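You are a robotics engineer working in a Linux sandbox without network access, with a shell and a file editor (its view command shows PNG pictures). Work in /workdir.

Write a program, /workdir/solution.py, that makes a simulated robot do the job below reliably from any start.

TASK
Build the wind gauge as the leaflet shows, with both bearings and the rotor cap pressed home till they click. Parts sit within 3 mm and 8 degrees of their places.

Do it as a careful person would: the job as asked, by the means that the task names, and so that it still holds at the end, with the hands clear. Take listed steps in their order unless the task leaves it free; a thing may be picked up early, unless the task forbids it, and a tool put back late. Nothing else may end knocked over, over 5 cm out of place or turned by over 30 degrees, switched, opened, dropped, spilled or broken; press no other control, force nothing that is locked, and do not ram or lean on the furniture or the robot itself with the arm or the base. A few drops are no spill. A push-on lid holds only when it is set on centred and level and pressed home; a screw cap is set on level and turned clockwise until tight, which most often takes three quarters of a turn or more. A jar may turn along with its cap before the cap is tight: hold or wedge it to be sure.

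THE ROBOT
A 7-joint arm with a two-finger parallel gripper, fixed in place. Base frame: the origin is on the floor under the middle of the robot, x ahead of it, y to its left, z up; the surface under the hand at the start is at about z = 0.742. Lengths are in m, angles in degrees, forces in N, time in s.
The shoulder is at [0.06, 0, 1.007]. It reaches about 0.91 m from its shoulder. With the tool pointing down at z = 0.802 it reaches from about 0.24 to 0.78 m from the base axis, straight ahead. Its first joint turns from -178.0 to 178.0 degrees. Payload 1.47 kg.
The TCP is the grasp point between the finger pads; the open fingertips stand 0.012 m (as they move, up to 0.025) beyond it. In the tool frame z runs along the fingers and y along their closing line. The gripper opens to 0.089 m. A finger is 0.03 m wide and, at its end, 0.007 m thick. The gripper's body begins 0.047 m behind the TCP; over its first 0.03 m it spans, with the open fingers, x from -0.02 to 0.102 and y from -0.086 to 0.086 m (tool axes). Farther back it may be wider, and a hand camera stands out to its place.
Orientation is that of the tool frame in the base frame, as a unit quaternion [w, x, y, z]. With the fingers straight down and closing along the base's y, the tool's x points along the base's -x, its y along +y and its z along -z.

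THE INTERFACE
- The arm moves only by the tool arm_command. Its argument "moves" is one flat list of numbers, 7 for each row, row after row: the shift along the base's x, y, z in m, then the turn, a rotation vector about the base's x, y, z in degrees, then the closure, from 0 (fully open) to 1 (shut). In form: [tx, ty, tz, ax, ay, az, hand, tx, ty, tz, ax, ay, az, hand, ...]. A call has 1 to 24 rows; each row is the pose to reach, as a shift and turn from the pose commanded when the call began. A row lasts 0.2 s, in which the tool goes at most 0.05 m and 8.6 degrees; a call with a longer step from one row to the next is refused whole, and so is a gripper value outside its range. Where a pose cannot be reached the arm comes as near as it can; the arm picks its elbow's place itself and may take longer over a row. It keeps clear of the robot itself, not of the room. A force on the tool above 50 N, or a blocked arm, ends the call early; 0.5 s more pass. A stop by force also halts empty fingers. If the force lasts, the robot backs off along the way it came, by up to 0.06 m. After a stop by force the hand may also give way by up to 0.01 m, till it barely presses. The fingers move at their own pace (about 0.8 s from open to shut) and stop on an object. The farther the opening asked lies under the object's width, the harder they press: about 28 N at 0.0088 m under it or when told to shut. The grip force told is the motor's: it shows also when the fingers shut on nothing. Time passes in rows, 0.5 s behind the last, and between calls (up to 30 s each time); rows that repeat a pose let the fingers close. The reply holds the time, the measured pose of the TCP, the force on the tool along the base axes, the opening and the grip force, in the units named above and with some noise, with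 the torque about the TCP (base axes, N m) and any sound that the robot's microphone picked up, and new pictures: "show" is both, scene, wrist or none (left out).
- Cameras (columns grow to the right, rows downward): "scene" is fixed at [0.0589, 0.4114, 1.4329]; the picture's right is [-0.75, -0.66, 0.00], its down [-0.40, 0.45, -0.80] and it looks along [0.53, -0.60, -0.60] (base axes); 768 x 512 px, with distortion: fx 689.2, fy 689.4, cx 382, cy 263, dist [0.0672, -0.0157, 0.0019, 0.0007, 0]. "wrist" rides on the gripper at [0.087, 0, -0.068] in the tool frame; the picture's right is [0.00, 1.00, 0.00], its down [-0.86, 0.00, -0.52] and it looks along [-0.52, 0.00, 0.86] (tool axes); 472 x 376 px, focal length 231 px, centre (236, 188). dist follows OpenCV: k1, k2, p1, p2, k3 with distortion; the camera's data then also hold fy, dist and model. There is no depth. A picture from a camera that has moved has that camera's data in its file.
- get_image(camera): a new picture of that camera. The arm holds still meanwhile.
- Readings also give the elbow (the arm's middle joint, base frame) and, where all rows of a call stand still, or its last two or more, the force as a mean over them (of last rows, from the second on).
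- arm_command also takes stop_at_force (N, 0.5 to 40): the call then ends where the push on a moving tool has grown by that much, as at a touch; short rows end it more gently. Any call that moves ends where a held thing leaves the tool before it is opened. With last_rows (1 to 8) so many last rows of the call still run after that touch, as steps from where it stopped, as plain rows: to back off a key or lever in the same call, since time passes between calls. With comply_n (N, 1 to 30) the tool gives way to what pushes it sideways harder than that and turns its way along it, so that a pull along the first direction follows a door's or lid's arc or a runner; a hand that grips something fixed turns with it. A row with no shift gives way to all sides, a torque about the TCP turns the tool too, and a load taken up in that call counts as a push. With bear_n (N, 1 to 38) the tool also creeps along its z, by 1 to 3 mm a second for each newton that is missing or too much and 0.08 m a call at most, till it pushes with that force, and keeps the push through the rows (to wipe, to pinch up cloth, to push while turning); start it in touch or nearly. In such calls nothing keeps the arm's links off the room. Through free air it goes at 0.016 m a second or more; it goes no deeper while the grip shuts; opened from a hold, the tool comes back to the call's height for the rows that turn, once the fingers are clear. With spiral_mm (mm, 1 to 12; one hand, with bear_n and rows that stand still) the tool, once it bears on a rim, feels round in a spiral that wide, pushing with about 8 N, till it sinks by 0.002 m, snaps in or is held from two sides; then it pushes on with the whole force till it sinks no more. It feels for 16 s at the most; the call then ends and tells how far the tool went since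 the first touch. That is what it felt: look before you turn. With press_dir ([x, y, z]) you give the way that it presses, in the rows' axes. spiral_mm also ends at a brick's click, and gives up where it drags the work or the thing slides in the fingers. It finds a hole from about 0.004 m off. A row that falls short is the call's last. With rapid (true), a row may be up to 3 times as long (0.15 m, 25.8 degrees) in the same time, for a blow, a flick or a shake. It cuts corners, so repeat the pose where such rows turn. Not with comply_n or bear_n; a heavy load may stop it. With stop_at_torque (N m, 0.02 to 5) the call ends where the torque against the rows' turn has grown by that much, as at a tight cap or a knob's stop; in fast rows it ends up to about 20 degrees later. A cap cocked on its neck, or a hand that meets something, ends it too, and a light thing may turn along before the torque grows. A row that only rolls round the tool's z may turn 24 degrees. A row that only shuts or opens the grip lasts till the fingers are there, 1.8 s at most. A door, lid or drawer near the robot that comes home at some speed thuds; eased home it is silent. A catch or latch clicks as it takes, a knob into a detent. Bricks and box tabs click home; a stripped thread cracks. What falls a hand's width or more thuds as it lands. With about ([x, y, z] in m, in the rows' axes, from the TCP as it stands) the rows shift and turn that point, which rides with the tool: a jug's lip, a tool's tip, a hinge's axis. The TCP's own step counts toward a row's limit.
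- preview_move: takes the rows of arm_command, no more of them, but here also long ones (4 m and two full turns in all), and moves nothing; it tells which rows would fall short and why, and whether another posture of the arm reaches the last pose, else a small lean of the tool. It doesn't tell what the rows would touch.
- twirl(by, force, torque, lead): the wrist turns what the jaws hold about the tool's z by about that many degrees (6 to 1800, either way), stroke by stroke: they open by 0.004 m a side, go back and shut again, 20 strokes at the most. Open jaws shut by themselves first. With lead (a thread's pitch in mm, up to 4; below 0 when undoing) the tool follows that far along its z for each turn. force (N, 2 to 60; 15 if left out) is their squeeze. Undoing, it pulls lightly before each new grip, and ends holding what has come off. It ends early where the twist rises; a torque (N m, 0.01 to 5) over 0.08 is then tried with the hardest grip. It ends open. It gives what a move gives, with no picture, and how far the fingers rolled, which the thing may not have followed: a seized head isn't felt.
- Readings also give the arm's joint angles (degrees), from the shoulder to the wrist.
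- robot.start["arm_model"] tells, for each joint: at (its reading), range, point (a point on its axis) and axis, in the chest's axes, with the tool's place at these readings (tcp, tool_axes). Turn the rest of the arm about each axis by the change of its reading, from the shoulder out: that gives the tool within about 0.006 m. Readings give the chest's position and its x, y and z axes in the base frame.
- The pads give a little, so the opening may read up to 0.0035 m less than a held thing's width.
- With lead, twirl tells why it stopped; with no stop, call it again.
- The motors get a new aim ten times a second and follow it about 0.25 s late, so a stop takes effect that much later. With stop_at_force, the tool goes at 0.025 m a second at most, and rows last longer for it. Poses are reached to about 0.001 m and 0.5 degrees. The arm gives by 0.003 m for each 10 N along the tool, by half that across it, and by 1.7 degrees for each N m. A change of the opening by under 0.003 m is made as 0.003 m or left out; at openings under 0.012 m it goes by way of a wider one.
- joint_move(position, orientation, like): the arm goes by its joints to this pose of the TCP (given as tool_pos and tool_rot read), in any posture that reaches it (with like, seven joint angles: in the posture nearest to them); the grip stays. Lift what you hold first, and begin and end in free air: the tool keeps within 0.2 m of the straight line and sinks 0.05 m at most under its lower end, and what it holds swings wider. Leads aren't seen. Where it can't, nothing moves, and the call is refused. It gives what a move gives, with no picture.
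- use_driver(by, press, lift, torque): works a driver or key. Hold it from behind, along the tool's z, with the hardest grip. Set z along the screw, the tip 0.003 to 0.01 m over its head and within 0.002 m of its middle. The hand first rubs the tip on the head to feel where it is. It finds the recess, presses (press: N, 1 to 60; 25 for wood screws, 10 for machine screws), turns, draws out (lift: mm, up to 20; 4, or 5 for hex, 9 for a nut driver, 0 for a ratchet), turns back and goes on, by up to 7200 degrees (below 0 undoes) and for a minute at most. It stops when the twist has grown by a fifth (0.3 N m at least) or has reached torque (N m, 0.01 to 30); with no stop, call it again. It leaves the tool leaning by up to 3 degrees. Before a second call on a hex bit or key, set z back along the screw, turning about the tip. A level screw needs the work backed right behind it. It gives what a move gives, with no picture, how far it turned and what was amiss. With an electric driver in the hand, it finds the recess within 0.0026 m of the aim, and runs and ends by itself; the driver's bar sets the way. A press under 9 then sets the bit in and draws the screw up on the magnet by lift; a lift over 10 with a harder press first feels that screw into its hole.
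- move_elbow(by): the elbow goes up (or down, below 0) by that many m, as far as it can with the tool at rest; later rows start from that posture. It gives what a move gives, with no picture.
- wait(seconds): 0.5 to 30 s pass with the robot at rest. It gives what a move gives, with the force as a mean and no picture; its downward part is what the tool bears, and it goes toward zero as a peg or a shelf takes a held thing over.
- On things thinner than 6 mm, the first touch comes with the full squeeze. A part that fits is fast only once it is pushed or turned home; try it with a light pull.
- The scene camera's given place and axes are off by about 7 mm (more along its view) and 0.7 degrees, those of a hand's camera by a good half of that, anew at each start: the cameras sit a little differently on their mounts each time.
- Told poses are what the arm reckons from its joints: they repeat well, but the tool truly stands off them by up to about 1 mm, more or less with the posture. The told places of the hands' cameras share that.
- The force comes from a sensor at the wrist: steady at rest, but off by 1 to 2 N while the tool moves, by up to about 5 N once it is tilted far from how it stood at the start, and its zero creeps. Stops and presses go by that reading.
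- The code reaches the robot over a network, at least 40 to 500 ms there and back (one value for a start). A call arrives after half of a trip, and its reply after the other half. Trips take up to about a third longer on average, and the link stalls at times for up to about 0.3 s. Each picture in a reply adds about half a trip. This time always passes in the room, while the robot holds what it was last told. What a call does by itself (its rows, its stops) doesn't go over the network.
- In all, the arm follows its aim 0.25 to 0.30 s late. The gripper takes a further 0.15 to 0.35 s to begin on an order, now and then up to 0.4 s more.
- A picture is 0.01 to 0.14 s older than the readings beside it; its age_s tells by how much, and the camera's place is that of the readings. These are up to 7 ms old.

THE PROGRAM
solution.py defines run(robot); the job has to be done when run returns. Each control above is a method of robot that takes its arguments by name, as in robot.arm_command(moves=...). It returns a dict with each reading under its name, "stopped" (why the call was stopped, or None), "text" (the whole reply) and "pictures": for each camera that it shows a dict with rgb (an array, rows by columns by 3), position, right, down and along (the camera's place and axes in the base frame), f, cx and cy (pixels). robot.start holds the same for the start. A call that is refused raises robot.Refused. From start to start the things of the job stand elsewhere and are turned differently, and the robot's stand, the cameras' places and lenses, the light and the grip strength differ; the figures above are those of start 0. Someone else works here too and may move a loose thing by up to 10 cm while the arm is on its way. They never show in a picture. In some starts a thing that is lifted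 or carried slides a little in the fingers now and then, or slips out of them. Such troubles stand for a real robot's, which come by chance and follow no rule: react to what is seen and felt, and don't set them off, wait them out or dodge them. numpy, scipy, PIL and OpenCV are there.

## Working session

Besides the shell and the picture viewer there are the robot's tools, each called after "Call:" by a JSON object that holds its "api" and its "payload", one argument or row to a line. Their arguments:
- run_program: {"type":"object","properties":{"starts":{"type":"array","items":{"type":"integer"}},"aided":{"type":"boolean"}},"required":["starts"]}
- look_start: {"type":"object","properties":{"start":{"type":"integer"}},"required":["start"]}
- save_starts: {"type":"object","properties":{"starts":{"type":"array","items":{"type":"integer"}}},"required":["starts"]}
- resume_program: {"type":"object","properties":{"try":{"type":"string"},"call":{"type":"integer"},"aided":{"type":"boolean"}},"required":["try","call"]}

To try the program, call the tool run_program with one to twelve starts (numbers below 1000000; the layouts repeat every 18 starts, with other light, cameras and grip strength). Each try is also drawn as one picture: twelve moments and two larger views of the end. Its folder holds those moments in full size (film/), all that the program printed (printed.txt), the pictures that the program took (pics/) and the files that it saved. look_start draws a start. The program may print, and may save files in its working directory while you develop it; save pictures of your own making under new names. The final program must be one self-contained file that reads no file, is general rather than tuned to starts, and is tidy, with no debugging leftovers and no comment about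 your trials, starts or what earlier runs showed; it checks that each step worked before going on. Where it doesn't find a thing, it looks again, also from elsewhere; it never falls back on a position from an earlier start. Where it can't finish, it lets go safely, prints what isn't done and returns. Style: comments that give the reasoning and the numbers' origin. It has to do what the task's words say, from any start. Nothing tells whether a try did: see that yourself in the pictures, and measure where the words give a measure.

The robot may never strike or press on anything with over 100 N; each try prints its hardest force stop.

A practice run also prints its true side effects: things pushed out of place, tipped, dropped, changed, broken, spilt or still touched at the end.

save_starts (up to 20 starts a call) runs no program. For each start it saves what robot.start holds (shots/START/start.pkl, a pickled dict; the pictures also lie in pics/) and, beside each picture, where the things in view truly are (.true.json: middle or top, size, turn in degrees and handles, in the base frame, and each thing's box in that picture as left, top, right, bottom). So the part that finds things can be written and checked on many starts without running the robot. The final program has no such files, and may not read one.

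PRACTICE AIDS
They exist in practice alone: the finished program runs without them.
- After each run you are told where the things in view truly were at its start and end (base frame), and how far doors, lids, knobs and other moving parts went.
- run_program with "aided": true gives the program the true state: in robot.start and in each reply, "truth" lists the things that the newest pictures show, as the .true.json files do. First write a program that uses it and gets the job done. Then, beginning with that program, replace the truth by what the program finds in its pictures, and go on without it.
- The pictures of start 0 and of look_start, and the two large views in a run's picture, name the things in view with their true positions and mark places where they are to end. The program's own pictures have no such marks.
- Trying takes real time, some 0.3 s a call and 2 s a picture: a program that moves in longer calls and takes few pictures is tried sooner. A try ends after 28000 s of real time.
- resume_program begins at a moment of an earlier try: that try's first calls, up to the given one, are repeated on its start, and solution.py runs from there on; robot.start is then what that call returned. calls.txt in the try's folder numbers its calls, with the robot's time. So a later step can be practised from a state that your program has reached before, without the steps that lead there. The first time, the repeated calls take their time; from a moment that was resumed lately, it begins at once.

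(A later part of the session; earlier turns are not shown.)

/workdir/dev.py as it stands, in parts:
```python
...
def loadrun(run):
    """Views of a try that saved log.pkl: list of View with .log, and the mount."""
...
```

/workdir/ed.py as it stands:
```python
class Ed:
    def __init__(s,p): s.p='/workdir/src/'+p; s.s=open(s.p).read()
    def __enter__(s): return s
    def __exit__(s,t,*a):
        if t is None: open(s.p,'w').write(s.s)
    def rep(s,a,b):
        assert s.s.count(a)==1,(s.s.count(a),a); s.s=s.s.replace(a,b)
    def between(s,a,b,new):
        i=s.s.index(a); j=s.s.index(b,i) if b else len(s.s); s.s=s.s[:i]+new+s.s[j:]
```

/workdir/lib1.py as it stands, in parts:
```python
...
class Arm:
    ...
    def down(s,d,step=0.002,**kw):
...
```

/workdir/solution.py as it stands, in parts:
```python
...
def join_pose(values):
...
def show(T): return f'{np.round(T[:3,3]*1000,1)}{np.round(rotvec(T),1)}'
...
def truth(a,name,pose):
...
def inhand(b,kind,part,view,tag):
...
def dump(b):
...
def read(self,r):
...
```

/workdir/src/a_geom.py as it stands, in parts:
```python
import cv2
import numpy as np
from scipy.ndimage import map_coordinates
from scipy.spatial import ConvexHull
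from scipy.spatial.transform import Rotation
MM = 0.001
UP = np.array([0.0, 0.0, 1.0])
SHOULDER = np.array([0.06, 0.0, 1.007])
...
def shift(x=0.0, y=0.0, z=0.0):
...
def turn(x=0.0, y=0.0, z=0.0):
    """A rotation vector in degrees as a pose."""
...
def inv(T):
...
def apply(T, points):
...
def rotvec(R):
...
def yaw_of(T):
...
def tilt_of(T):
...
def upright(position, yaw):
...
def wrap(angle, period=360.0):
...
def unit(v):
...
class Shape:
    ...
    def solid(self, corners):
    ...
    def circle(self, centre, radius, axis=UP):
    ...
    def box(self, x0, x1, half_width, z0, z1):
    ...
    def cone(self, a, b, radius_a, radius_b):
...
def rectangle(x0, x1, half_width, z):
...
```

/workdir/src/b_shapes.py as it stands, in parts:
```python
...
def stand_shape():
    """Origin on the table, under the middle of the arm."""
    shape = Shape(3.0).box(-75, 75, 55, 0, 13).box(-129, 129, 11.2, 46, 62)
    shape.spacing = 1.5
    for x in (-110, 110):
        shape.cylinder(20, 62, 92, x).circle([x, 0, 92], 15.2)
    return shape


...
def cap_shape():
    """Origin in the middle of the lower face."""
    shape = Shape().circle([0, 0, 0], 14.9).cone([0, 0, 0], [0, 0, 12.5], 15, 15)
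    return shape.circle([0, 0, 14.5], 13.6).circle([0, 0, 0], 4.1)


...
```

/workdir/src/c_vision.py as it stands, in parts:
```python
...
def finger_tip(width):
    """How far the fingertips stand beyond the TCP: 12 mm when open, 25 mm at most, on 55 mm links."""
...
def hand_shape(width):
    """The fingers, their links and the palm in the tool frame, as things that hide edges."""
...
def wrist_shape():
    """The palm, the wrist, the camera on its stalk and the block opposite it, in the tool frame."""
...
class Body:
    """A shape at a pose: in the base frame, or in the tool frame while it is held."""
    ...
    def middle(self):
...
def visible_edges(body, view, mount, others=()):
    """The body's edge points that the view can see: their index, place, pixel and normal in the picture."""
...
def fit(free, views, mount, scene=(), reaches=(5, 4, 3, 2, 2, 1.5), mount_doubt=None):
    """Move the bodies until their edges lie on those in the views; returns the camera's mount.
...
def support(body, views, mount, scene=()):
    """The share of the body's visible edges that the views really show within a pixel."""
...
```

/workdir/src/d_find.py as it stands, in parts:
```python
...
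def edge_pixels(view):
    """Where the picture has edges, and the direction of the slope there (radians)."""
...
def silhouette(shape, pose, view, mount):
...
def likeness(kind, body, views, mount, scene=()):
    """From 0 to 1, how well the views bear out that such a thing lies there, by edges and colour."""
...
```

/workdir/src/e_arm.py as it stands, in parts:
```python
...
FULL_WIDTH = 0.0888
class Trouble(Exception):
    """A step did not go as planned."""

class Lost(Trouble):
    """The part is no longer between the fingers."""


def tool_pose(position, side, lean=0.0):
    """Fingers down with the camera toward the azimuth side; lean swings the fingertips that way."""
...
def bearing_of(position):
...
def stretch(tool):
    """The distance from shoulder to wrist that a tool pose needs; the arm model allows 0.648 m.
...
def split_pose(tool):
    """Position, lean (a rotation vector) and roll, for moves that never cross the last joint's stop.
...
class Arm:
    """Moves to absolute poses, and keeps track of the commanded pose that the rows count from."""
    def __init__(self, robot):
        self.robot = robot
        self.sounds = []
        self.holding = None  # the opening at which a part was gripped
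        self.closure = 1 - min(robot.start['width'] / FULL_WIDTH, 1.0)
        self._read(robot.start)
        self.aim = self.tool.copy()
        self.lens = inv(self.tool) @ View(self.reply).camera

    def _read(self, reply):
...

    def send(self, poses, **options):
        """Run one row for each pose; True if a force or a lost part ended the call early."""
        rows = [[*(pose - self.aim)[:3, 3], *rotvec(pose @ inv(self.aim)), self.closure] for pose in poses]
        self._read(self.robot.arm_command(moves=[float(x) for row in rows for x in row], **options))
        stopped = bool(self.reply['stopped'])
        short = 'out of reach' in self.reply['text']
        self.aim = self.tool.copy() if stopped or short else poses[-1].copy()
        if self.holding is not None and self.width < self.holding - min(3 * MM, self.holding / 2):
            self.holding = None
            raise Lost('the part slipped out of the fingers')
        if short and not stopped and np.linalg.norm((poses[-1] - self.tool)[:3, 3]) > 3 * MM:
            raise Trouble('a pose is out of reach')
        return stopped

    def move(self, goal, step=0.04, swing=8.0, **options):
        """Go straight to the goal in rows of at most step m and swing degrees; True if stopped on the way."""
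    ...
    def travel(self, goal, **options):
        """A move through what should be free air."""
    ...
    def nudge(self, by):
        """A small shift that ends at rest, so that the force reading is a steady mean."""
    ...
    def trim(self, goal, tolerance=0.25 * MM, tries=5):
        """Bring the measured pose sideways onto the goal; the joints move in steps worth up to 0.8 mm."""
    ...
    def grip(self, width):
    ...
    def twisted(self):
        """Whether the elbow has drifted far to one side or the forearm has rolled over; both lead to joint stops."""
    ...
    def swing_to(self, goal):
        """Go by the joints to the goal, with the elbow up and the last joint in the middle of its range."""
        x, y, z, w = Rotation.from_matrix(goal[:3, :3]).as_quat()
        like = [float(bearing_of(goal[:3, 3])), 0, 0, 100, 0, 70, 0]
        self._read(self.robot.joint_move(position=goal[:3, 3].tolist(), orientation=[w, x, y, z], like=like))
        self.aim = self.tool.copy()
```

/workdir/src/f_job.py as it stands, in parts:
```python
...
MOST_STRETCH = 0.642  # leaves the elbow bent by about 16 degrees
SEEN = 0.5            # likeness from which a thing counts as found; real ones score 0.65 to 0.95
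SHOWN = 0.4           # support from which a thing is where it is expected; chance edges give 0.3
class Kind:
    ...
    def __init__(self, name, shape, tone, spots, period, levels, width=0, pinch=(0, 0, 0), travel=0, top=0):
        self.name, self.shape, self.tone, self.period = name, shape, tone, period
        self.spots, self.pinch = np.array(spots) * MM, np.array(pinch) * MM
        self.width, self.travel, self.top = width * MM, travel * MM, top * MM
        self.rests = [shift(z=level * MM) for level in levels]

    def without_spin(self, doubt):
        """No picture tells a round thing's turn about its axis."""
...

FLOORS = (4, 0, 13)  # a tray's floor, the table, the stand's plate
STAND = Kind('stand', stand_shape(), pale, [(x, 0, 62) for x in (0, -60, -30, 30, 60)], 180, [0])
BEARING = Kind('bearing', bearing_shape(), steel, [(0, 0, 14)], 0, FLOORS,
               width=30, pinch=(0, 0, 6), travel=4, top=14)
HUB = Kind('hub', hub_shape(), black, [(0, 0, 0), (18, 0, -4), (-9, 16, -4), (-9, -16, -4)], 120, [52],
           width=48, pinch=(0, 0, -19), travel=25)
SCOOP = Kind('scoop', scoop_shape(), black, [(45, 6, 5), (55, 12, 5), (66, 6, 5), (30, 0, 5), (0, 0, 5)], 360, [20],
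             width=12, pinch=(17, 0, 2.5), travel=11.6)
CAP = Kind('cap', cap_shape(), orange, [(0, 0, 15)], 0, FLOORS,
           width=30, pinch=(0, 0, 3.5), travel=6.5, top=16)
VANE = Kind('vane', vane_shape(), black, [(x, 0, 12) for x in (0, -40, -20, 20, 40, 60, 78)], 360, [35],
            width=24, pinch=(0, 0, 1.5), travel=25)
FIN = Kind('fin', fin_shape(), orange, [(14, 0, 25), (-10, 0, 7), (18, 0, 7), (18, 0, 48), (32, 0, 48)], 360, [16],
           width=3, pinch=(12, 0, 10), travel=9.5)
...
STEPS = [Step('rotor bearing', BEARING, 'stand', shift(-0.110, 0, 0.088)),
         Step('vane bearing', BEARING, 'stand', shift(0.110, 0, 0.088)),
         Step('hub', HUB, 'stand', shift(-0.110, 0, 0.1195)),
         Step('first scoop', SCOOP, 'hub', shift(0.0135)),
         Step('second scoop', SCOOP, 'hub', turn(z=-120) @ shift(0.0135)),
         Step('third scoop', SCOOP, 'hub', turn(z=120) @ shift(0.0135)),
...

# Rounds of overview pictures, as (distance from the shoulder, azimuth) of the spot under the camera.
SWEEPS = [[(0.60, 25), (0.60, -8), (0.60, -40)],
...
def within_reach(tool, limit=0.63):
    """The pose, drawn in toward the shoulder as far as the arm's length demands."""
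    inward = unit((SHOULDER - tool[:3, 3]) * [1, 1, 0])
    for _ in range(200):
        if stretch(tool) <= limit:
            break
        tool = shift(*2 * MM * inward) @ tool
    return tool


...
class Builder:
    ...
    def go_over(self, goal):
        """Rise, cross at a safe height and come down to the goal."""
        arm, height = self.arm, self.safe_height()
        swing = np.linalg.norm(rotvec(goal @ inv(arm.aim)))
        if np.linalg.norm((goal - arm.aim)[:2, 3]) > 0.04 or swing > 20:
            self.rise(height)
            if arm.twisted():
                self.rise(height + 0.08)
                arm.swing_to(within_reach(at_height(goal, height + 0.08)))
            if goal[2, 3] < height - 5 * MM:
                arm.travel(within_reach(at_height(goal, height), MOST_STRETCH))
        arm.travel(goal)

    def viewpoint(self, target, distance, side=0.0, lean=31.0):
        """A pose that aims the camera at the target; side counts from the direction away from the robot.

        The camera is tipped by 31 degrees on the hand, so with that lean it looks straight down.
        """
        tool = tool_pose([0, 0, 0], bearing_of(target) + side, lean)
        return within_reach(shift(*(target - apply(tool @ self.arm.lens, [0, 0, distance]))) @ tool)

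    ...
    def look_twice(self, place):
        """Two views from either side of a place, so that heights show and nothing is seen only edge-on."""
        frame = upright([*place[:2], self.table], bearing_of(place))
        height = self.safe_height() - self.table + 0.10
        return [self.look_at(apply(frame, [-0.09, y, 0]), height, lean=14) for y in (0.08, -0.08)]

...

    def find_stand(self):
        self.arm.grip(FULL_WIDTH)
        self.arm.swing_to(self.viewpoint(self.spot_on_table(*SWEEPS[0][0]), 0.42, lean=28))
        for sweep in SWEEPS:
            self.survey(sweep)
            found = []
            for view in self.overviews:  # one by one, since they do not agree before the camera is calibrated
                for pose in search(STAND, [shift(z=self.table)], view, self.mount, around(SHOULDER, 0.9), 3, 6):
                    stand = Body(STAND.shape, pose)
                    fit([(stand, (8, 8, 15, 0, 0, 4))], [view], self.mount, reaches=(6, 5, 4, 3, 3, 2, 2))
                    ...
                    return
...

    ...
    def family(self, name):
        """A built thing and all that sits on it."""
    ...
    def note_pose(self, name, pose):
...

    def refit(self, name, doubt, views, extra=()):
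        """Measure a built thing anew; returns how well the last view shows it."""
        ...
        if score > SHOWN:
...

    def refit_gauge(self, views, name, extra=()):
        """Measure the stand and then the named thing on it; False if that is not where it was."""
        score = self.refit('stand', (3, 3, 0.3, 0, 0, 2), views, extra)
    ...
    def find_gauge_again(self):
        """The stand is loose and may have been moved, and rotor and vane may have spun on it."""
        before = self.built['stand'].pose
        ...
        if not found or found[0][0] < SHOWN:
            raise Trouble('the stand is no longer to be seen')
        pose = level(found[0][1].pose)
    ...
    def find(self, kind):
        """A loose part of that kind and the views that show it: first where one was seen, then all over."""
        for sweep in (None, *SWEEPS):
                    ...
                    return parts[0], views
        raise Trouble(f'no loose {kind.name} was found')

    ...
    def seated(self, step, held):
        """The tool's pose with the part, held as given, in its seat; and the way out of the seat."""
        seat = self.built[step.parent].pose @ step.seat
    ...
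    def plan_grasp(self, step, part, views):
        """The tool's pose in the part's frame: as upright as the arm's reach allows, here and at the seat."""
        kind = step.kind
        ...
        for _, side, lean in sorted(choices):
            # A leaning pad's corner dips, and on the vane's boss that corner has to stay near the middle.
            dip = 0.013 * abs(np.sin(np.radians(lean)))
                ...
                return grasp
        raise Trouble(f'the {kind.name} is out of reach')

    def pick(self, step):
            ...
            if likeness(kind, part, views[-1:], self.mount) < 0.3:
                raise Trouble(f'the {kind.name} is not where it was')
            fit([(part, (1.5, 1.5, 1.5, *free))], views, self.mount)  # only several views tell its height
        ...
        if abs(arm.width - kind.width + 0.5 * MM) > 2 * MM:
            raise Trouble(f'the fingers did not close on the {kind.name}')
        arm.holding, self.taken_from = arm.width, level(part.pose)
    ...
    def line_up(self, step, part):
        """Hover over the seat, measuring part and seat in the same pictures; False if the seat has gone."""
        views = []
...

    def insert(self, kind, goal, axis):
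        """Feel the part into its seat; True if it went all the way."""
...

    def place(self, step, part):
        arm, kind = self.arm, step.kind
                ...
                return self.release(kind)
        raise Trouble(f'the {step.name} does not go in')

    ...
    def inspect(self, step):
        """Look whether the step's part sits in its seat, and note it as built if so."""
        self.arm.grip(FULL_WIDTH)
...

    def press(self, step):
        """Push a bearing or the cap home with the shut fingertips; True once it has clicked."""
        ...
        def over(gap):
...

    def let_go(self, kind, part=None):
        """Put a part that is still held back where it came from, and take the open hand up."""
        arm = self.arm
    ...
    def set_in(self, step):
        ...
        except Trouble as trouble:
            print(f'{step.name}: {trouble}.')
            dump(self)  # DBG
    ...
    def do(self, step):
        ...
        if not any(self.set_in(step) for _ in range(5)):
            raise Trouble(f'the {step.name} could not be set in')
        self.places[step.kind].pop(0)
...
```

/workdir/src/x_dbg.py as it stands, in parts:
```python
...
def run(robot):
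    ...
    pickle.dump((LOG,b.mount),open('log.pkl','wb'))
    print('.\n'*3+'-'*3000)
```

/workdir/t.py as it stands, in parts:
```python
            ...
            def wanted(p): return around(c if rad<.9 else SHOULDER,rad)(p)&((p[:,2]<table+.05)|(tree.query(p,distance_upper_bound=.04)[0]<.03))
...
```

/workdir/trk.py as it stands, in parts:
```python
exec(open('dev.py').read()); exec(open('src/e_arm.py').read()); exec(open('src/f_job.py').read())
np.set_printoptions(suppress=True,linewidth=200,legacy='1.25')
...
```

View /workdir/v/a.png

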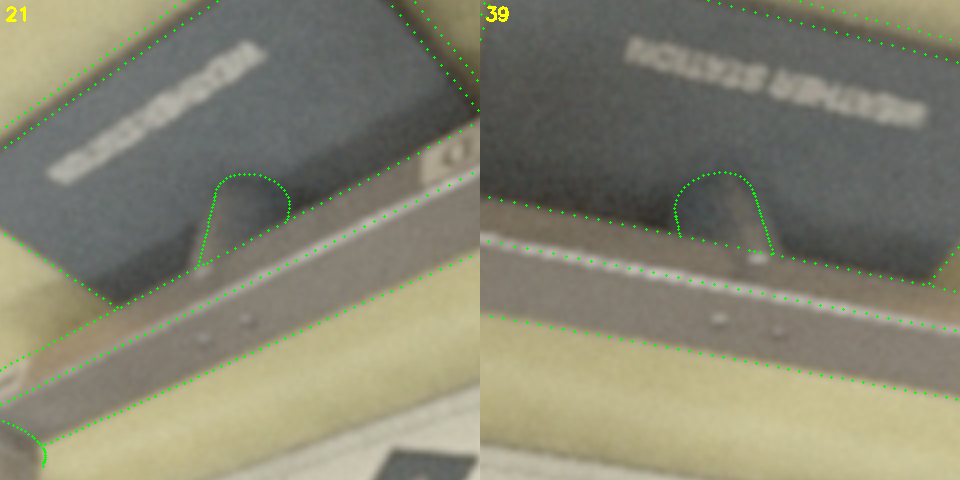

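```bash
cd /workdir && rm -rf src_old3 && cp -r src src_old3 && python - <<'E'
from ed import Ed
with Ed('a_geom.py') as e:
    e.rep("from scipy.spatial import ConvexHull","from scipy.spatial import ConvexHull, cKDTree")
    e.rep("import cv2\n","from itertools import product\n\nimport cv2\n")
with Ed('b_shapes.py') as e:
    e.rep("box(-129, 129, 11.2, 46, 62)\n","box(-129, 129, 11.2, 46, 62).cone([0, 0, 13], [0, 0, 46], 11, 11)\n")
with Ed('c_vision.py') as e:
    e.s+='''

def fit_best(body, starts, doubt, views, mount, scene):
    """Fit from several poses, since a fit finds only nearby edges. A mm from its present pose costs 0.01 support."""
    trials = [Body(body.shape, pose, body.held) for pose in starts]
    scores = []
    for trial in trials:
        fit([(trial, doubt)], views, mount, scene, reaches=(3, 3, 2, 2, 1.5, 1.5))
        scores.append(support(trial, views, mount, scene) - 0.01 * np.linalg.norm(trial.middle() - body.middle()) / MM)
    best = trials[np.argmax(scores)]  # DBG
    print('   best', ((best.middle() - body.middle()) * 1000).round(1), rotvec(best.pose @ inv(body.pose)).round(1), round(max(scores), 2), end='')  # DBG
    body.pose = trials[np.argmax(scores)].pose
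'''
with Ed('d_find.py') as e:
    e.s+='''

def clutter(part, views, mount):
    """A measure of what lies where the fingers would go: the share of edges there, for fingers along a frame's y."""
    footprint = np.array([(x, y, 0) for x in range(-18, 19, 2) for y in range(-60, 61, 2) if abs(y) > 22]) * MM
    weights = np.where(np.abs(footprint[:, 1]) < 0.034, 3, 1)  # the fingertips go lowest
    maps = []
    for view in views:
        edges = cv2.blur(edge_pixels(view)[0].astype(np.float32), (3, 3))
        edges[cv2.dilate(silhouette(part.shape, part.pose, view, mount), np.ones((7, 7))) > 0] = 0
        maps.append(edges)

    def share(frame):
        pixels = [view.pixels(apply(inv(view.camera @ mount) @ frame, footprint)) for view in views]
        return np.mean([np.average(map_coordinates(edges, at.T[::-1], order=1), weights=weights)
                        for edges, at in zip(maps, pixels)])
    return share
'''
with Ed('e_arm.py') as e:
    e.rep('''class Lost(Trouble):
    """The part is no longer between the fingers."""
''','''class Missing(Trouble):
    """A thing was not seen anywhere."""
''')
    e.rep('''        self.holding = None  # the opening at which a part was gripped
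''','''        self.holding = None    # the opening at which a part was gripped
        self.last_held = None  # where the hand was when it last had a part
''')
    e.rep('''    def send(self, poses, **options):''','''    def _call(self, control, **arguments):
        try:
            self._read(control(**arguments))
        except self.robot.Refused as refusal:
            raise Trouble(f'a move was refused ({refusal})') from refusal

    def send(self, poses, **options):''')
    e.rep("self._read(self.robot.arm_command(moves=[float(x) for row in rows for x in row], **options))","self._call(self.robot.arm_command, moves=[float(x) for row in rows for x in row], **options)")
    e.rep("self._read(self.robot.joint_move(position=goal[:3, 3].tolist(), orientation=[w, x, y, z], like=like))","self._call(self.robot.joint_move, position=goal[:3, 3].tolist(), orientation=[w, x, y, z], like=like)")
    e.rep('''        if self.holding is not None and self.width < self.holding - min(3 * MM, self.holding / 2):
            self.holding = None
            raise Lost('the part slipped out of the fingers')
''','''        if self.holding is not None:
            self.last_held = apply(self.tool, [0, 0, 0.02])
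            if self.width < self.holding - min(3 * MM, self.holding / 2):
                self.holding = None
                raise Trouble('the part slipped out of the fingers')
''')
E
cat > /tmp/new_job.py <<'E'
# Rounds of overview pictures, as (distance from the shoulder, azimuth) of the spot under the camera.
# They show 0.4 m to either side, so the hand can stay over the middle of the bench and away from the walls.
SWEEPS = [[(0.60, 25), (0.60, -8), (0.60, -40)],
          [(0.44, -45), (0.44, -8), (0.44, 30)],
          [(0.68, 18), (0.68, -14), (0.68, -33)]]


def within_reach(tool, limit=0.63):
    """The pose, drawn in toward the shoulder as far as the arm's length demands."""
    inward = unit((SHOULDER - tool[:3, 3]) * [1, 1, 0])
    for _ in range(200):
        if stretch(tool) <= limit:
            break
        tool = shift(*2 * MM * inward) @ tool
    return tool


def at_height(tool, z):
    return shift(z=z - tool[2, 3]) @ tool


def level(pose):
    return upright(pose[:3, 3], yaw_of(pose))


def lowest(shape, pose):
    return apply(pose, shape.corners())[:, 2].min()


def apart(a, b):
    """The distance between places as seen from above."""
    return np.linalg.norm((a - b)[..., :2], axis=-1)


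def around(place, radius):
    return lambda places: apart(places, place) < radius


class Bench:
    """What is known of the table and of the gauge on it, and how to get about and look there."""

    def __init__(self, robot):
        self.arm = Arm(robot)
        self.mount = np.eye(4)  # the hand camera's true pose in the frame of its told one
        self.table = 0.742      # the task's figure, until the stand has been measured
        self.built = {}         # the stand and the parts on it, by name
        self.held = None        # the part that was gripped last
        self.overviews = []

    # ---- getting about

    def gauge_points(self):
        return np.vstack([apply(body.pose, np.vstack([body.shape.points, body.shape.corners()]))
                          for body in self.built.values()])

    def gauge_top(self):
        return self.gauge_points()[:, 2].max() if self.built else self.table

    def safe_height(self):
        """The TCP's height for crossing the bench. A part is carried low, 25 mm over the gauge."""
        if self.arm.holding is None:
            return max(self.gauge_top(), self.table + 0.14) + 0.05
        return self.gauge_top() + 0.025 + self.arm.aim[2, 3] - lowest(self.held.shape, self.arm.aim @ self.held.pose)

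    def clearance(self, shape, pose):
        """How far a shape at that pose stays from the gauge."""
        corners = apply(pose, shape.corners())
        return min(shape.distance(apply(inv(pose), self.gauge_points())),
                   *(body.shape.distance(apply(inv(body.pose), corners)) for body in self.built.values()))

    def on_bench(self, places):
        """Which places lie in the working area: a tray's width and a bit to either side of the stand."""
        x, y, _ = apply(inv(self.built['stand'].pose), places).T
        return (np.abs(x) < 0.52) & (np.abs(y + 0.1) < 0.35) & (apart(places, SHOULDER) < 0.92)

    def rise(self, height):
        if self.arm.aim[2, 3] < height - 5 * MM:
            self.arm.travel(within_reach(at_height(self.arm.aim, height), MOST_STRETCH))

    def go_over(self, goal):
        """Rise, cross at a safe height and come down to the goal."""
        arm, height = self.arm, self.safe_height()
        swing = np.linalg.norm(rotvec(goal @ inv(arm.aim)))
        if apart(goal[:3, 3], arm.aim[:3, 3]) > 0.05 or swing > 20:
            self.rise(height)
            if arm.twisted():
                self.rise(height + 0.08)
                arm.swing_to(within_reach(at_height(goal, height + 0.08)))
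            if goal[2, 3] < height - 5 * MM:
                arm.travel(within_reach(at_height(goal, height), MOST_STRETCH))
        arm.travel(goal)

    def viewpoint(self, target, distance, side=0.0, lean=31.0):
        """A pose that aims the camera at the target; side counts from the direction away from the robot.

        The camera is tipped by 31 degrees on the hand, so with that lean it looks straight down.
        """
        tool = tool_pose([0, 0, 0], bearing_of(target) + side, lean)
        return within_reach(shift(*(target - apply(tool @ self.arm.lens, [0, 0, distance]))) @ tool)

    def look_at(self, target, distance, side=0.0, lean=31.0):
        self.go_over(self.viewpoint(target, distance, side, lean))
        return self.arm.look()

    def look_twice(self, place):
        """Two views from either side of a place, so that heights show and nothing is seen only edge-on."""
        frame = upright([*place[:2], self.table], bearing_of(place))
        height = max(self.safe_height() - self.table, 0.19) + 0.10
        return [self.look_at(apply(frame, [-0.09, y, 0]), height, lean=14) for y in (0.08, -0.08)]

    def look_round(self, place):
        """Slanting views from four sides, so that some see past the gauge; the TCP stays 4 cm above that."""
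        distance = (self.gauge_top() + 0.04 - self.arm.lens[2, 3] - place[2]) / self.arm.lens[2, 2]
        return [self.look_at(place, max(distance, 0.18), side, 0) for side in (-130, -45, 45, 130)]

    def spot_on_table(self, distance, azimuth):
        return apply(upright([*SHOULDER[:2], self.table], azimuth), [distance, 0, 0])

    def survey(self, sweep):
        self.overviews = [self.look_at(self.spot_on_table(*spot), 0.42, lean=28) for spot in sweep]
        return self.overviews

    # ---- the stand

@@STAND@@
    def refit(self, name, doubt, views, extra=()):
        """Measure a built thing anew; returns how well it shows in the last view that has enough of it in sight."""
        body = Body(self.built[name].shape, self.built[name].pose)
        scene = [*extra, *(other for other in self.built.values() if other is not self.built[name])]
        telling = [view for view in views if len(visible_edges(body, view, self.mount, scene)[0]) > 100]
        fit([(body, doubt)], views, self.mount, scene)
        score = support(body, telling[-1:] or views, self.mount, scene)
        print('  ', name, round(score, 2), len(telling), ((body.pose - self.built[name].pose)[:2, 3] / MM).round(1), end='')  # DBG
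        if score > SHOWN and telling:
            self.note_pose(name, body.pose)
        return score

    def refit_gauge(self, views, name, extra=()):
        """Measure the stand and then the named thing on it; False if that is not where it was."""
        score = self.refit('stand', (3, 3, 0.3, 0, 0, 2), views, extra)
        if name != 'stand':
            score = self.refit(name, (1.5, 1.5, 0.3, 2, 2, 5), views, extra)
        return score > SHOWN

    def find_gauge_again(self):
        """The stand is loose and may have been moved, and rotor and vane may have spun on it."""
        before = self.built['stand'].pose
        views = self.look_twice(before[:3, 3])
        found = locate(STAND, [shift(z=self.table)], views, self.mount, around(before[:3, 3], 0.2))
        if not found or found[0][0] < SHOWN:
            raise Trouble('the stand is no longer to be seen')
        pose = level(found[0][1].pose)
        self.note_pose('stand', pose @ turn(z=180 * (abs(yaw_of(pose @ inv(before))) > 90)))
        for name in {'hub', 'vane'} & set(self.built):
            scores, pose = {}, self.built[name].pose
            for angle in range(0, 360, 2):
                self.note_pose(name, pose @ turn(z=angle))
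                scores[angle] = sum(support(body, views, self.mount) for body in self.family(name))
            self.note_pose(name, pose @ turn(z=max(scores, key=scores.get)))
            print('  respin', name, max(scores, key=scores.get))  # DBG


class Builder(Bench):
    def __init__(self, robot):
        super().__init__(robot)
        self.places = {}        # for each kind, where loose ones were seen
        self.taken_from = None  # the held part's pose before it was lifted
        self.done = []

    # ---- taking a part

    def locate(self, kind, views, wanted):
        rests = [shift(z=self.table + height) for height in kind.levels]
        return locate(kind, rests, views, self.mount, wanted, self.built.values())

    def find(self, kind):
        """A loose part of that kind and the views that show it: first where one was seen, then all over."""
        for sweep in (None, *SWEEPS):
            if sweep:
                self.survey(sweep)
            if sweep or kind not in self.places:
                found = self.locate(kind, self.overviews, self.on_bench)[:4]
                print('  places', [round(s, 2) for s, _ in found])  # DBG
                # Of like parts the farthest comes first: it needs a lean that only the first seats allow.
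                order = [(score < 0.8 * found[0][0], -np.hypot(*body.middle()[:2]), tuple(body.middle()))
                         for score, body in found if score > 0.35]
                self.places[kind] = [np.array(place) for _, _, place in sorted(order)]
            while self.places[kind]:
                place = self.places[kind].pop(0)
                views = self.look_twice(place)
                found = self.locate(kind, views, around(place, 0.16))
                print('  found', [round(s, 2) for s, _ in found[:5]], end='')  # DBG
                parts = [body for score, body in found if score > max(SEEN, 0.85 * found[0][0])]
                if parts:
                    parts.sort(key=lambda body: apart(body.middle(), place))
                    self.places[kind][:0] = [body.middle() for body in parts]
                    return parts[0], views
        raise Missing(f'no loose {kind.name} was found')

    def seated(self, step, held):
        """The tool's pose with the part, held as given, in its seat; and the way out of the seat."""
        seat = self.built[step.parent].pose @ step.seat
        spare = bearing_of(seat[:3, 3]) - split_pose(seat @ inv(held))[5]  # the turn that would face the camera outward
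        if step.kind.period:
            spare -= wrap(spare, step.kind.period)
        return seat @ turn(z=spare) @ inv(held), seat[:3, 2]

    def plan_grasp(self, step, part, views):
        """The tool's pose in the part's frame: as upright as the arm's reach allows, here and at the seat."""
        kind = step.kind
        if kind is SCOOP:
            choices = [(abs(lean), 180, lean) for lean in range(-39, 40, 3)]
        elif kind is FIN:
            choices = [(abs(lean + 6), 180, lean) for lean in range(-24, 13, 3)]
            choices += [(20 + abs(lean), 0, lean) for lean in range(-12, 40, 3)]
        elif kind is VANE:
            choices = [(lean + side ** 2 / 4, side, lean) for lean in range(0, 52, 3) for side in (0, 6, 12, 22)]
        else:
            share, choices = clutter(part, views, self.mount), []
            for off in (0,) if kind is HUB else range(-90, 91, 15):
                side = bearing_of(part.pose[:3, 3]) + off - yaw_of(part.pose)
                cost = abs(off) / 10 + 600 * share(level(part.pose) @ upright(4 * MM * UP, side))
                choices += [(cost + abs(lean - 9 * (kind is HUB)), side, lean) for lean in range(0, 43, 3)]
        for _, side, lean in sorted(choices):
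            # A leaning pad's corner dips, and on the vane's boss that corner has to stay near the middle.
            dip = 0.013 * abs(np.sin(np.radians(lean)))
            pinch = kind.pinch + apply(turn(z=side), [dip * (kind is VANE), 0, dip])
            grasp = tool_pose(pinch, side, lean) @ shift(z=-finger_tip(kind.width))
            ends = level(part.pose) @ grasp, self.seated(step, inv(grasp))[0]
            if any(stretch(shift(z=z) @ tool) > MOST_STRETCH for tool in ends for z in (0, 0.04)):
                continue
            if min(self.clearance(WRIST, tool) for tool in ends) > 13 * MM:
                print('  grasp', round(side), lean, [round(stretch(e), 3) for e in ends], [round(self.clearance(WRIST, e), 3) for e in ends])  # DBG
                return grasp
        raise Trouble(f'the {kind.name} is out of reach')

    def close_on(self, kind, pose):
        """Shut the fingers on a part at that pose, and check by their opening that they have it."""
        arm = self.arm
        arm.grip(0)
        if abs(arm.width - kind.width + 0.5 * MM) > 2 * MM:
            arm.grip(max(arm.width, kind.width) + 0.012)
            raise Trouble(f'the fingers did not close on the {kind.name}')
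        arm.holding, self.taken_from = arm.width, pose
        self.held = Body(kind.shape, inv(arm.tool) @ pose, held=True)
        self.held.pose[1, 3] = 0  # the fingers centre it
        inhand(self, kind, self.held, arm.look(), 'grip')  # DBG

    def pick(self, step):
        """Find a part for this step and grip it."""
        arm, kind = self.arm, step.kind
        part, views = self.find(kind)
        truth(arm, kind.name, part.pose)  # DBG
        grasp = self.plan_grasp(step, part, views)
        self.go_over(within_reach(shift(z=0.07) @ level(part.pose) @ grasp, MOST_STRETCH))
        arm.grip(kind.width + 0.018)
        free = np.multiply((1, 1, 2), kind.period > 0)
        for heights in ((0.03, 0), (0,)):  # it may be moved until the last moment, so look before each move
            views.append(arm.look())
            fit([(part, (1.5, 1.5, 0.1, *free))], views[-1:], self.mount)
            if likeness(kind, part, views[-1:], self.mount) < 0.3:
                raise Trouble(f'the {kind.name} is not where it was')
            fit([(part, (1.5, 1.5, 1.5, *free))], views, self.mount)  # only several views tell its height
            fit([(part, (1.5, 1.5, 0.1, *free))], views[-1:], self.mount, reaches=(3, 2, 2, 1.5))
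            print('  near', round(likeness(kind, part, views[-1:], self.mount), 2), end=''); truth(arm, kind.name, part.pose)  # DBG
            for height in heights:
                arm.travel(shift(z=height) @ level(part.pose) @ grasp, stop_at_force=6)
        arm.trim(level(part.pose) @ grasp, 0.4 * MM, 3)
        if kind is VANE and grasp[0, 1] > np.sin(np.radians(15)):
            # So far askew the pads meet the bar and hold badly. Turn the vane in its holder and begin again.
            arm.grip(0)
            arm.travel(level(part.pose) @ turn(z=12) @ grasp, swing=2)
            self.let_go(kind)
            self.pick(step)
        else:
            self.close_on(kind, level(part.pose))

    def track(self, kind, view):
        """Measure anew how the part sits in the fingers, out of which it may have slid by several mm.

        One camera cannot tell a shift along its line of sight, so the place across the fingers is kept.
        The fin is seen edge-on and shows no slide at all; its depth is felt when it goes in.
        """
        pitch = {FIN: 0.2, SCOOP: 0.4}.get(kind, 1.5)
        doubt = kind.without_spin((0.1, 0.5, 0.1 if kind is FIN else 2, 0.5, pitch, 4 if kind is HUB else 1))
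        starts = [shift(z=slide * MM) @ self.held.pose @ turn(z=spin)
                  for slide in ((0,) if kind is FIN else (0, 2, 4, 6, -2))
                  for spin in {HUB: (0, -6, 6), VANE: (0, -3, 3)}.get(kind, (0,))]
        fit_best(self.held, starts, doubt, [view], self.mount, self.built.values())
        inhand(self, kind, self.held, view, 'over')  # DBG

    # ---- setting it in

    def line_up(self, step):
        """Hover over the seat, measuring part and seat in the same pictures; False if the seat has gone."""
        views = []
        stops = [(0.02, 0), (0.006, 0)]
        if step.kind in (VANE, FIN):  # these hide what they go into, so the first look is from beside it
            stops.insert(0, (0.02, 0.04))
        for gap, aside in stops:
            goal, axis = self.seated(step, self.held.pose)
            self.go_over(shift(*axis * (step.kind.travel + gap) - aside * self.built['stand'].pose[:3, 1]) @ goal)
            views.append(self.arm.look())
            if not self.refit_gauge(views, step.parent, [self.held]):
                return False
            self.track(step.kind, views[-1])
        return True

@@INSERT@@
    def place(self, step):
        arm, kind = self.arm, step.kind
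        arm.travel(shift(z=0.04) @ arm.aim, step=0.006)
        # The chamfers catch 1.2 mm. What the pictures leave most in doubt is the place along the line of sight.
        for ahead, across in ((0, 0), (0, 0), (-1.3, 0), (1.3, 0), (0, 1.3), (0, -1.3), (-2.6, 0), (2.6, 0)):
            if not self.line_up(step):
                self.find_gauge_again()
                continue
            goal, axis = self.seated(step, self.held.pose)
            offset = (ahead * np.cross(UP, goal[:3, 1]) + across * goal[:3, 1]) * MM
            if self.insert(kind, shift(*offset) @ goal, axis):
                return self.release(kind)
        raise Trouble(f'the {step.name} does not go in')

    def release(self, kind):
        arm = self.arm
        arm.nudge(1.5 * MM * UP)  # takes off the push
        arm.grip(arm.width + 0.012)
        arm.travel(arm.aim @ shift(z=-0.06 if kind is FIN else -0.03), step=0.01)

    def set_down(self, kind, pose):
        goal = pose @ inv(self.held.pose)
        self.go_over(shift(z=0.04) @ goal)
        self.insert(kind, goal, UP)
        self.release(kind)

    def let_go(self, kind):
        """Put a part that is still held back where it came from, and take the open hand up."""
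        arm = self.arm
        try:
            if arm.holding is not None:
                self.set_down(kind, self.taken_from)
        except Trouble as trouble:
            print(f'Putting the {kind.name} back: {trouble}.')
        if arm.closure == 1:
            arm.grip(arm.width + 0.012)
        self.rise(self.safe_height())
        arm.grip(FULL_WIDTH)

    def inspect(self, step):
        """Look whether the step's part sits in its seat, and note it as built if so."""
        kind = step.kind
        self.arm.grip(FULL_WIDTH)
        self.built.pop(step.name, None)
        for _ in range(2):
            part = Body(kind.shape, self.built[step.parent].pose @ step.seat)
            views = [self.look_at(part.middle(), 0.19, side, lean) for side, lean in ((-60, 20), (0, 5))]
            if self.refit_gauge(views, step.parent, [part]):
                break
            self.find_gauge_again()
        part.pose = seat = self.built[step.parent].pose @ step.seat
        spins = range(-30, 31, 3) if kind in (HUB, VANE) else (0,)  # these turn freely in their bearings
        doubt = kind.without_spin((2, 2, 1, 3, 3, 5))
        fit_best(part, [seat @ turn(z=spin) for spin in spins], doubt, views, self.mount, self.built.values())
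        fit([(part, doubt)], views, self.mount, self.built.values())
        off = inv(seat) @ part.pose
        score = likeness(kind, part, views, self.mount, self.built.values())
        print('  result', show(off), round(score, 2), end=''); truth(self.arm, step.kind.name, part.pose)  # DBG
        if score > SHOWN and np.linalg.norm(off[:3, 3]) < 3 * MM and tilt_of(off) < (12 if kind is SCOOP else 8):
            self.built[step.name] = part
        return step.name in self.built

@@PRESS@@
    # ---- a bearing or the cap that has fallen

    def locate_fallen(self, kind, views, wanted):
        """As locate, but for a part that may lie at any tilt, and on the gauge as well as beside it."""
        gauge = cKDTree(self.gauge_points())
        tilts = [turn(x=angle) for angle in (0, 25, 50, 90, 130, 155, 180) if angle <= 90 or kind is CAP]
        # Table or tray, the stand's plate, arm and housings, a bearing, the rotor.
        heights = [height for height in self.table + MM * np.array([2, 13, 62, 90, 101, 125]) if height < self.gauge_top()]
        rests = [shift(z=height - lowest(kind.shape, tilt)) @ tilt for tilt in tilts for height in heights]

        def possible(places):
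            borne = (places[:, 2] < self.table + 0.05) | (gauge.query(places, distance_upper_bound=0.03)[0] < 0.03)
            return wanted(places) & borne

        others = self.places[kind] + [body.middle() for body in self.built.values() if body.shape is kind.shape]
        found = locate(kind, rests, views, self.mount, possible, self.built.values(), (3, 3, 3, 8, 8, 8))
        print('  fallen', [round(s, 2) for s, _ in found[:5]], end='')  # DBG
        return [(score, body) for score, body in found
                if all(np.linalg.norm(body.middle() - other) > 0.01 for other in others)]

    def find_fallen(self, kind, place):
        """The part and views of it: first where it was last, then all over, then under the gauge's ends."""
        place = np.array([*place[:2], self.table])
        ends = [apply(self.built['stand'].pose, [x, 0, 0]) for x in (-0.09, 0.09)]
        for look, where in [(self.look_round, place), *product([self.survey], SWEEPS), *product([self.look_round], ends)]:
            views = look(where)
            for score, part in self.locate_fallen(kind, views, self.on_bench)[:2]:
                close = views
                if score > 0.35 and not (where is place and np.linalg.norm(part.middle() - place) < 0.04):
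                    close = self.look_round(part.middle())
                    found = self.locate_fallen(kind, close, around(part.middle(), 0.04))
                    score, part = found[0] if found else (0, None)
                if score > SEEN:
                    truth(self.arm, kind.name, part.pose); print('  tilt', round(tilt_of(part.pose)), apply(inv(self.built['stand'].pose), part.middle()).round(3))  # DBG
                    return part, close
        raise Missing(f'the {kind.name} was not found again')

    def free_spot(self):
        """A place on the bare table in front of the stand, clear of the rotor by a hand's width."""
        return apply(self.built['stand'].pose, [0, -0.18, 0])

    def plan_turn(self, kind, part, views, blocked):
        """The tool's pose on a fallen part, and the part's pose once it has been laid on the free spot.

        The fingers close level and across the part's axis, so a change of their lean tips the part.
        Between -30 and 60 degrees of lean the hand clears the table: a quarter turn in one go.
        """
        spot, centre, tilt = self.free_spot(), apply(part.pose, 7 * MM * UP), tilt_of(part.pose)
        floor, outward, in_the_open = lowest(kind.shape, part.pose), bearing_of(centre), apart(centre, spot) < 0.05
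        share, hand = clutter(part, views, self.mount), hand_shape(kind.width + 0.012)
        toward = np.degrees(np.arctan2(part.pose[1, 2], part.pose[0, 2]))
        if 8 < tilt < 172:
            lies = [(toward, tilt), (toward + 180, -tilt)]
        else:
            lies = product(outward + np.arange(-150, 151, 10), (0,) if tilt < 90 else (180, -180))
        choices = []
        for (side, tipped), lean, rest in product(lies, range(-30, 71, 5), (0, 90, 180)):
            if abs(abs(tipped) - 90) < 8:
                tipped = np.copysign(90, tipped)
            new_lean = lean + tipped - np.copysign(rest, tipped)
            if not -31 < new_lean < 61 or abs(wrap(side - outward)) > 155:
                continue
            height = {0: 7 * MM, 90: kind.width / 2, 180: kind.top - 7 * MM}[rest]
            for slack, offset in pad_offsets(lean + tipped, (lean, centre[2] - floor), (new_lean, height)):
                offset = offset @ shift(z=-finger_tip(kind.width))
                grasp = tool_pose(centre, side, lean) @ offset
                end = tool_pose(spot + height * UP, yaw_of(self.built['stand'].pose) + 180, new_lean) @ offset
                if in_the_open:
                    cost = rest + abs(wrap(side - outward) - 90) / 10  # a sideways lean suits the wrist best
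                else:
                    tips = apply(grasp, [0, 0, finger_tip(kind.width)])
                    cost = rest / 9 + abs(lean) / 2 + 600 * share(upright([*tips[:2], floor + 4 * MM], side))
                cost += sum(60 * np.exp(-np.linalg.norm(rotvec(grasp @ inv(pose))) / 25) for pose in blocked)
                choices.append((cost + 2 * slack, grasp, end))
        for cost, grasp, end in sorted(choices, key=lambda choice: choice[0]):
            way = [shift(z=up) @ grasp @ shift(z=-back)
                   for back, up in ((0, 0), (0.02, 0), (0.045, 0), (0.07, 0), (0.07, 0.03), (0.07, 0.06))]
            held = inv(grasp) @ part.pose
            if (all(stretch(tool) < MOST_STRETCH for tool in way[:4])
                    and all(self.clearance(WRIST, tool) > 6 * MM and self.clearance(hand, tool) > 2 * MM for tool in way)
                    and all(self.clearance(kind.shape, tool @ held) > 0 for tool in way[1:])):
                print('  turn', round(cost), split_pose(grasp)[3:].round(), split_pose(end)[3:].round(), (apply(inv(grasp), centre) / MM).round(1), round(tilt_of(end @ held)))  # DBG
                return grasp, end @ held
        raise Trouble(f'the fingers cannot get at the {kind.name}')

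    def take_fallen(self, kind, part, views, grasp):
        """Go in and out along the fingers, since the part may lie under the gauge."""
        arm, held, back = self.arm, inv(grasp) @ part.pose, grasp @ shift(z=-0.07)
        arm.grip(kind.width + 0.012)
        self.go_over(within_reach(at_height(back, max(back[2, 3], self.safe_height())), MOST_STRETCH))
        arm.travel(back, stop_at_force=8)
        try:
            arm.travel(grasp @ shift(z=-0.03), stop_at_force=6)
            views = [*views, arm.look()]
            fit([(part, (1, 1, 0.3, 0, 0, 0))], views[-1:], self.mount, self.built.values(), reaches=(3, 2, 2, 1.5))
            print('  near', round(support(part, views[-1:], self.mount, self.built.values()), 2), end=''); truth(arm, kind.name, part.pose)  # DBG
            grasp = part.pose @ inv(held)
            if arm.move(grasp, stop_at_force=4):
                if np.linalg.norm((grasp - arm.tool)[:3, 3]) > 4 * MM:
                    raise Trouble('something is in the way of the fingers')
                arm.nudge(-1.5 * MM * grasp[:3, 2])
            self.close_on(kind, part.pose)
        finally:
            arm.travel(back, step=0.008)

    def recover(self, kind, place, up):
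        """Bring a part to the free spot and turn it there until it stands upright.

        A bearing's faces look alike, so up tells which way its upper face is taken to point.
        """
        blocked = []
        for _ in range(8):
            part, views = self.find_fallen(kind, place)
            if kind is BEARING and part.pose[:3, 2] @ up < 0:
                part.pose = part.pose @ shift(z=kind.top) @ turn(x=180)
            place = part.middle()
            if apart(place, self.free_spot()) < 0.05 and tilt_of(part.pose) < 15:
                return self.places[kind].insert(0, place)
            grasp, laid = self.plan_turn(kind, part, views, blocked)
            self.arm.last_held = place
            try:
                self.take_fallen(kind, part, views, grasp)
                self.set_down(kind, laid)
                up, blocked = laid[:3, 2], []
            except Trouble as trouble:
                print(f'Picking up the {kind.name}: {trouble}.')
                blocked.append(grasp)
            self.let_go(kind)
            place = self.arm.last_held
        raise Trouble(f'the {kind.name} could not be stood upright')

    # ---- the steps

    def do(self, step):
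        """Set the step's part in, see that it sits, and press it home if it has to click."""
        arm, kind = self.arm, step.kind
        arm.sounds = []
        astray, up = None, UP  # where a bearing or the cap may have come to lie anyhow
        for attempt in range(6):
            try:
                if astray is not None:
                    self.recover(kind, astray, up)
                arm.last_held, astray, up = None, None, UP
                self.pick(step)
                self.place(step)
            except Trouble as trouble:
                print(f'{step.name}: {trouble}.')
                dump(self)  # DBG
                self.let_go(kind)
                if isinstance(trouble, Missing) and (astray is not None or not kind.top):
                    raise
            if astray is not None:
                continue
            if arm.last_held is None:
                if kind.top and attempt > 0:
                    astray, self.places[kind] = [*self.places[kind], self.free_spot()][0], []
            elif not self.inspect(step):
                if kind.top:
                    astray = arm.last_held
                else:
                    self.places[kind].insert(0, arm.last_held)
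            elif not kind.top or any(self.press(step) for _ in range(3)):
                arm.grip(FULL_WIDTH)
                return
            else:  # a bearing that lies upside down does not click
                print(f'{step.name}: no click, so it is taken out again.')
                arm.grip(FULL_WIDTH)
                astray, up = self.built.pop(step.name).middle(), -UP
        raise Trouble(f'the {step.name} could not be set in')

    def build(self):
        self.find_stand()
        for step in STEPS:
            print('==', step.name, self.arm.reply['clock'])  # DBG
            self.do(step)
            self.done.append(step)
E
python - <<'E'
from ed import Ed
with Ed('f_job.py') as e:
    s=e.s
    stand=s[s.index("    def find_stand"):s.index("    def refit(self")]
    ins=s[s.index("    def insert"):s.index("    def place")]
    press=s[s.index("    def press"):s.index("    def let_go")]
    new=open('/tmp/new_job.py').read().replace('@@STAND@@\n',stand).replace('@@INSERT@@\n',ins).replace('@@PRESS@@\n',press)
    new=new.replace('''class Bench:''','''def pad_offsets(slant, *stances):
    """Places of the fingertips against a round part's middle that hold it well and stay 1.5 mm off the ground.

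    The pads touch the part along a line 12 mm long that slants against the fingers. Each stance is a lean
    and the height of the part's middle. Yields how many mm of that line a place misses, and the place.
    """
    line = np.arange(-5.5, 6)[:, None] * [np.sin(np.radians(slant)), -np.cos(np.radians(slant))]
    for across in (-12, -8, -4, 0, 4, 8, 12):
        beyond = min((height / MM - 1.5 + across * np.sin(lean) - 15 * abs(np.sin(lean))) / np.cos(lean)
                     for lean, height in ((np.radians(lean), height) for lean, height in stances))
        for deep in {min(beyond, 1), min(beyond, 6)}:
            missed = np.sum((np.abs(line[:, 0] - across) > 12.5) | (line[:, 1] > deep - 1))
            if missed <= 7:
                yield missed + abs(across) / 8, shift(across * MM, 0, deep * MM)


class Bench:''')
    e.between("# Rounds of overview pictures",None,new)
    e.rep("        self.rests = [shift(z=level * MM) for level in levels]\n","        self.levels = np.array(levels) * MM\n")
    e.rep("FLOORS = (4, 0, 13)","WRIST = wrist_shape()\nFLOORS = (4, 0, 13)")
with Ed('b_shapes.py') as e:
    e.rep("    return shape.circle([0, 0, 14.5], 13.6).circle([0, 0, 0], 4.1)","    return shape.circle([0, 0, 14.5], 13.6).circle([0, 0, 0], 4.1).solid([*rectangle(-5, 5, 5, 12), (0, 0, 16)])")
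E
cat src/[a-fx]_*.py > solution.py; python -c "import solution"
cat > t3.py <<'E'
exec(open('trk.py').read().split("if __name")[0])
for nm,a in (('flat->side 60,-30',(60+180,(60,.007),(-30,.015))),('side->flat 60,-30',(60-90,(60,.015),(-30,.007))),('flat->side -30,60',(-30+180,(-30,.007),(60,.015))),('side->flat -30,60',(60,(-30,.015),(60,.007))),('flat',(0,(0,.007),(0,.007))),('side',(90,(0,.015),(0,.015)))):
    print(nm,[(m,(o[[0,2],3]*1000).round(1)) for m,o in pad_offsets(*a)])
E
python t3.py
```

```text
flat->side 60,-30 []
side->flat 60,-30 []
flat->side -30,60 []
side->flat -30,60 []
flat [(7.5, array([-12.,   1.])), (2.5, array([-12. ,   5.5])), (7.0, array([-8.,  1.])), (2.0, array([-8. ,  5.5])), (6.5, array([-4.,  1.])), (1.5, array([-4. ,  5.5])), (6.0, array([0., 1.])), (1.0, array([0. , 5.5])), (6.5, array([4., 1.])), (1.5, array([4. , 5.5])), (7.0, array([8., 1.])), (2.0, array([8. , 5.5])), (7.5, array([12.,  1.])), (2.5, array([12. ,  5.5]))]
side [(6.5, array([-12.,   6.])), (8.0, array([-8.,  1.])), (2.0, array([-8.,  6.])), (6.5, array([-4.,  1.])), (0.5, array([-4.,  6.])), (6.0, array([0., 1.])), (0.0, array([0., 6.])), (6.5, array([4., 1.])), (0.5, array([4., 6.])), (7.0, array([8., 1.])), (2.0, array([8., 6.])), (7.5, array([12.,  1.])), (6.5, array([12.,  6.]))]
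```

```bash
cd /workdir && python - <<'E'
from ed import Ed
with Ed('f_job.py') as e:
    e.rep("for across in (-12, -8, -4, 0, 4, 8, 12):","for across in (-10, -5, 0, 5, 10):")
    e.rep("range(-30, 71, 5)","range(-30, 71, 10)")
E
cat > t3.py <<'E'
exec(open('trk.py').read().split("if __name")[0])
import time
vs,m=loadrun('runs/019_start213')
sh={**{s.name:s.kind.shape for s in STEPS},'stand':STAND.shape}
full=vs[-1].log['built']
b=Builder.__new__(Builder); b.mount=m; b.table=full['stand'][2,3]
clutter=lambda *a:(lambda f:0.0)
import io,contextlib
for kind,names,tilt in ((BEARING,['stand','rotor bearing'],0),(CAP,['stand']+[s.name for s in STEPS[:6]],180)):
    b.built={k:Body(sh[k],full[k]) for k in names}; st=full['stand']
    t0=time.time()
    for y in (.08,.04,.02,0,-.02,-.04,-.08):
        row=[]
        for x in (-.17,-.14,-.11,-.092,-.06,-.03,0):
            z=.013 if abs(x)<.075 and abs(y)<.055 else 0
            if np.hypot(x,y)<.027: row.append('   post '); continue
            P=st@shift(x,y,z-lowest(kind.shape,turn(x=tilt)))@turn(x=tilt)
            try:
                with contextlib.redirect_stdout(io.StringIO()): g,e=b.plan_turn(kind,Body(kind.shape,P),[],[])
                s=split_pose(g); row.append(f'{np.degrees(np.arcsin(g[2,0])):3.0f}/{s[5]:4.0f}')
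            except Trouble: row.append('   ---  ')
        print(y,*row,sep='\t',flush=True)
    print(time.time()-t0)
E
timeout 560 python t3.py
```

```text
0.08	  0/-117	  0/-129	  0/-151	  0/ -13	  0/ -15	  0/ -18	  0/ -10
0.04	  0/  24	-10/  51	   ---  	   ---  	  0/ -15	  0/   2	  0/ -11
0.02	  0/  54	-10/  52	 70/ -51	   ---  	   ---  	   ---  	   post 
0	  0/  64	 30/-108	 50/ -91	 60/ -93	   ---  	   ---  	   post 
-0.02	  0/  95	-10/ 112	 40/ -11	   ---  	   ---  	   ---  	   post 
-0.04	  0/  95	-10/ 122	-10/ 149	 60/ -63	 10/   4	  0/  -9	  0/ -11
-0.08	  0/-144	  0/-127	  0/-151	  0/ -32	  0/ -16	  0/  -9	  0/ -12
36.055893659591675
0.08	-30/ 103	 70/ -69	   ---  	   ---  	  0/ -25	   ---  	  0/ -10
0.04	-30/  94	 70/ -79	   ---  	   ---  	   ---  	   ---  	   ---  
0.02	-20/ 114	-30/ 102	   ---  	   ---  	   ---  	   ---  	   post 
0	-20/  94	 50/ -88	 70/ -81	   ---  	   ---  	   ---  	   post 
-0.02	-20/  65	 70/ -88	 70/ -91	   ---  	   ---  	   ---  	   post 
-0.04	-20/  65	-30/  72	 70/ -11	   ---  	-20/-156	-20/-159	  0/  -1
-0.08	 20/-124	-30/-147	-30/-151	-30/-152	  0/-156	  0/-159	  0/ -12
243.22730946540833
```

```bash
cd /workdir && cat > drop2.py <<'E'

_line=Builder.line_up; DROPPED=set()
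def line(self,step):
    if step.kind.top and step.name not in DROPPED:
        DROPPED.add(step.name); arm=self.arm
        rng=np.random.default_rng(int(arm.reply['clock']*10))
        goal,axis=self.seated(step,self.held.pose)
        h=self.safe_height(); self.rise(h)
        a,c=split_pose(arm.aim),split_pose(within_reach(at_height(goal,h),MOST_STRETCH))
        p=join_pose(a+(c-a)*rng.uniform(0.0,1))
        arm.travel(within_reach(shift(z=.02)@p@turn(y=rng.choice([0,-40,-60]))))
        arm.grip(0.05); arm.rest(5); arm.grip(0)
        raise Trouble('SIMULATED DROP')
    return _line(self,step)
Builder.line_up=line
del STEPS[7:]
del STEPS[3:6]
E
cat src/[a-fx]_*.py drop2.py > solution.py; sed -i "s/'-'\*3000/'-'*1500/" src/x_dbg.py;  python -c "import solution"
```

```text
(no output)
```

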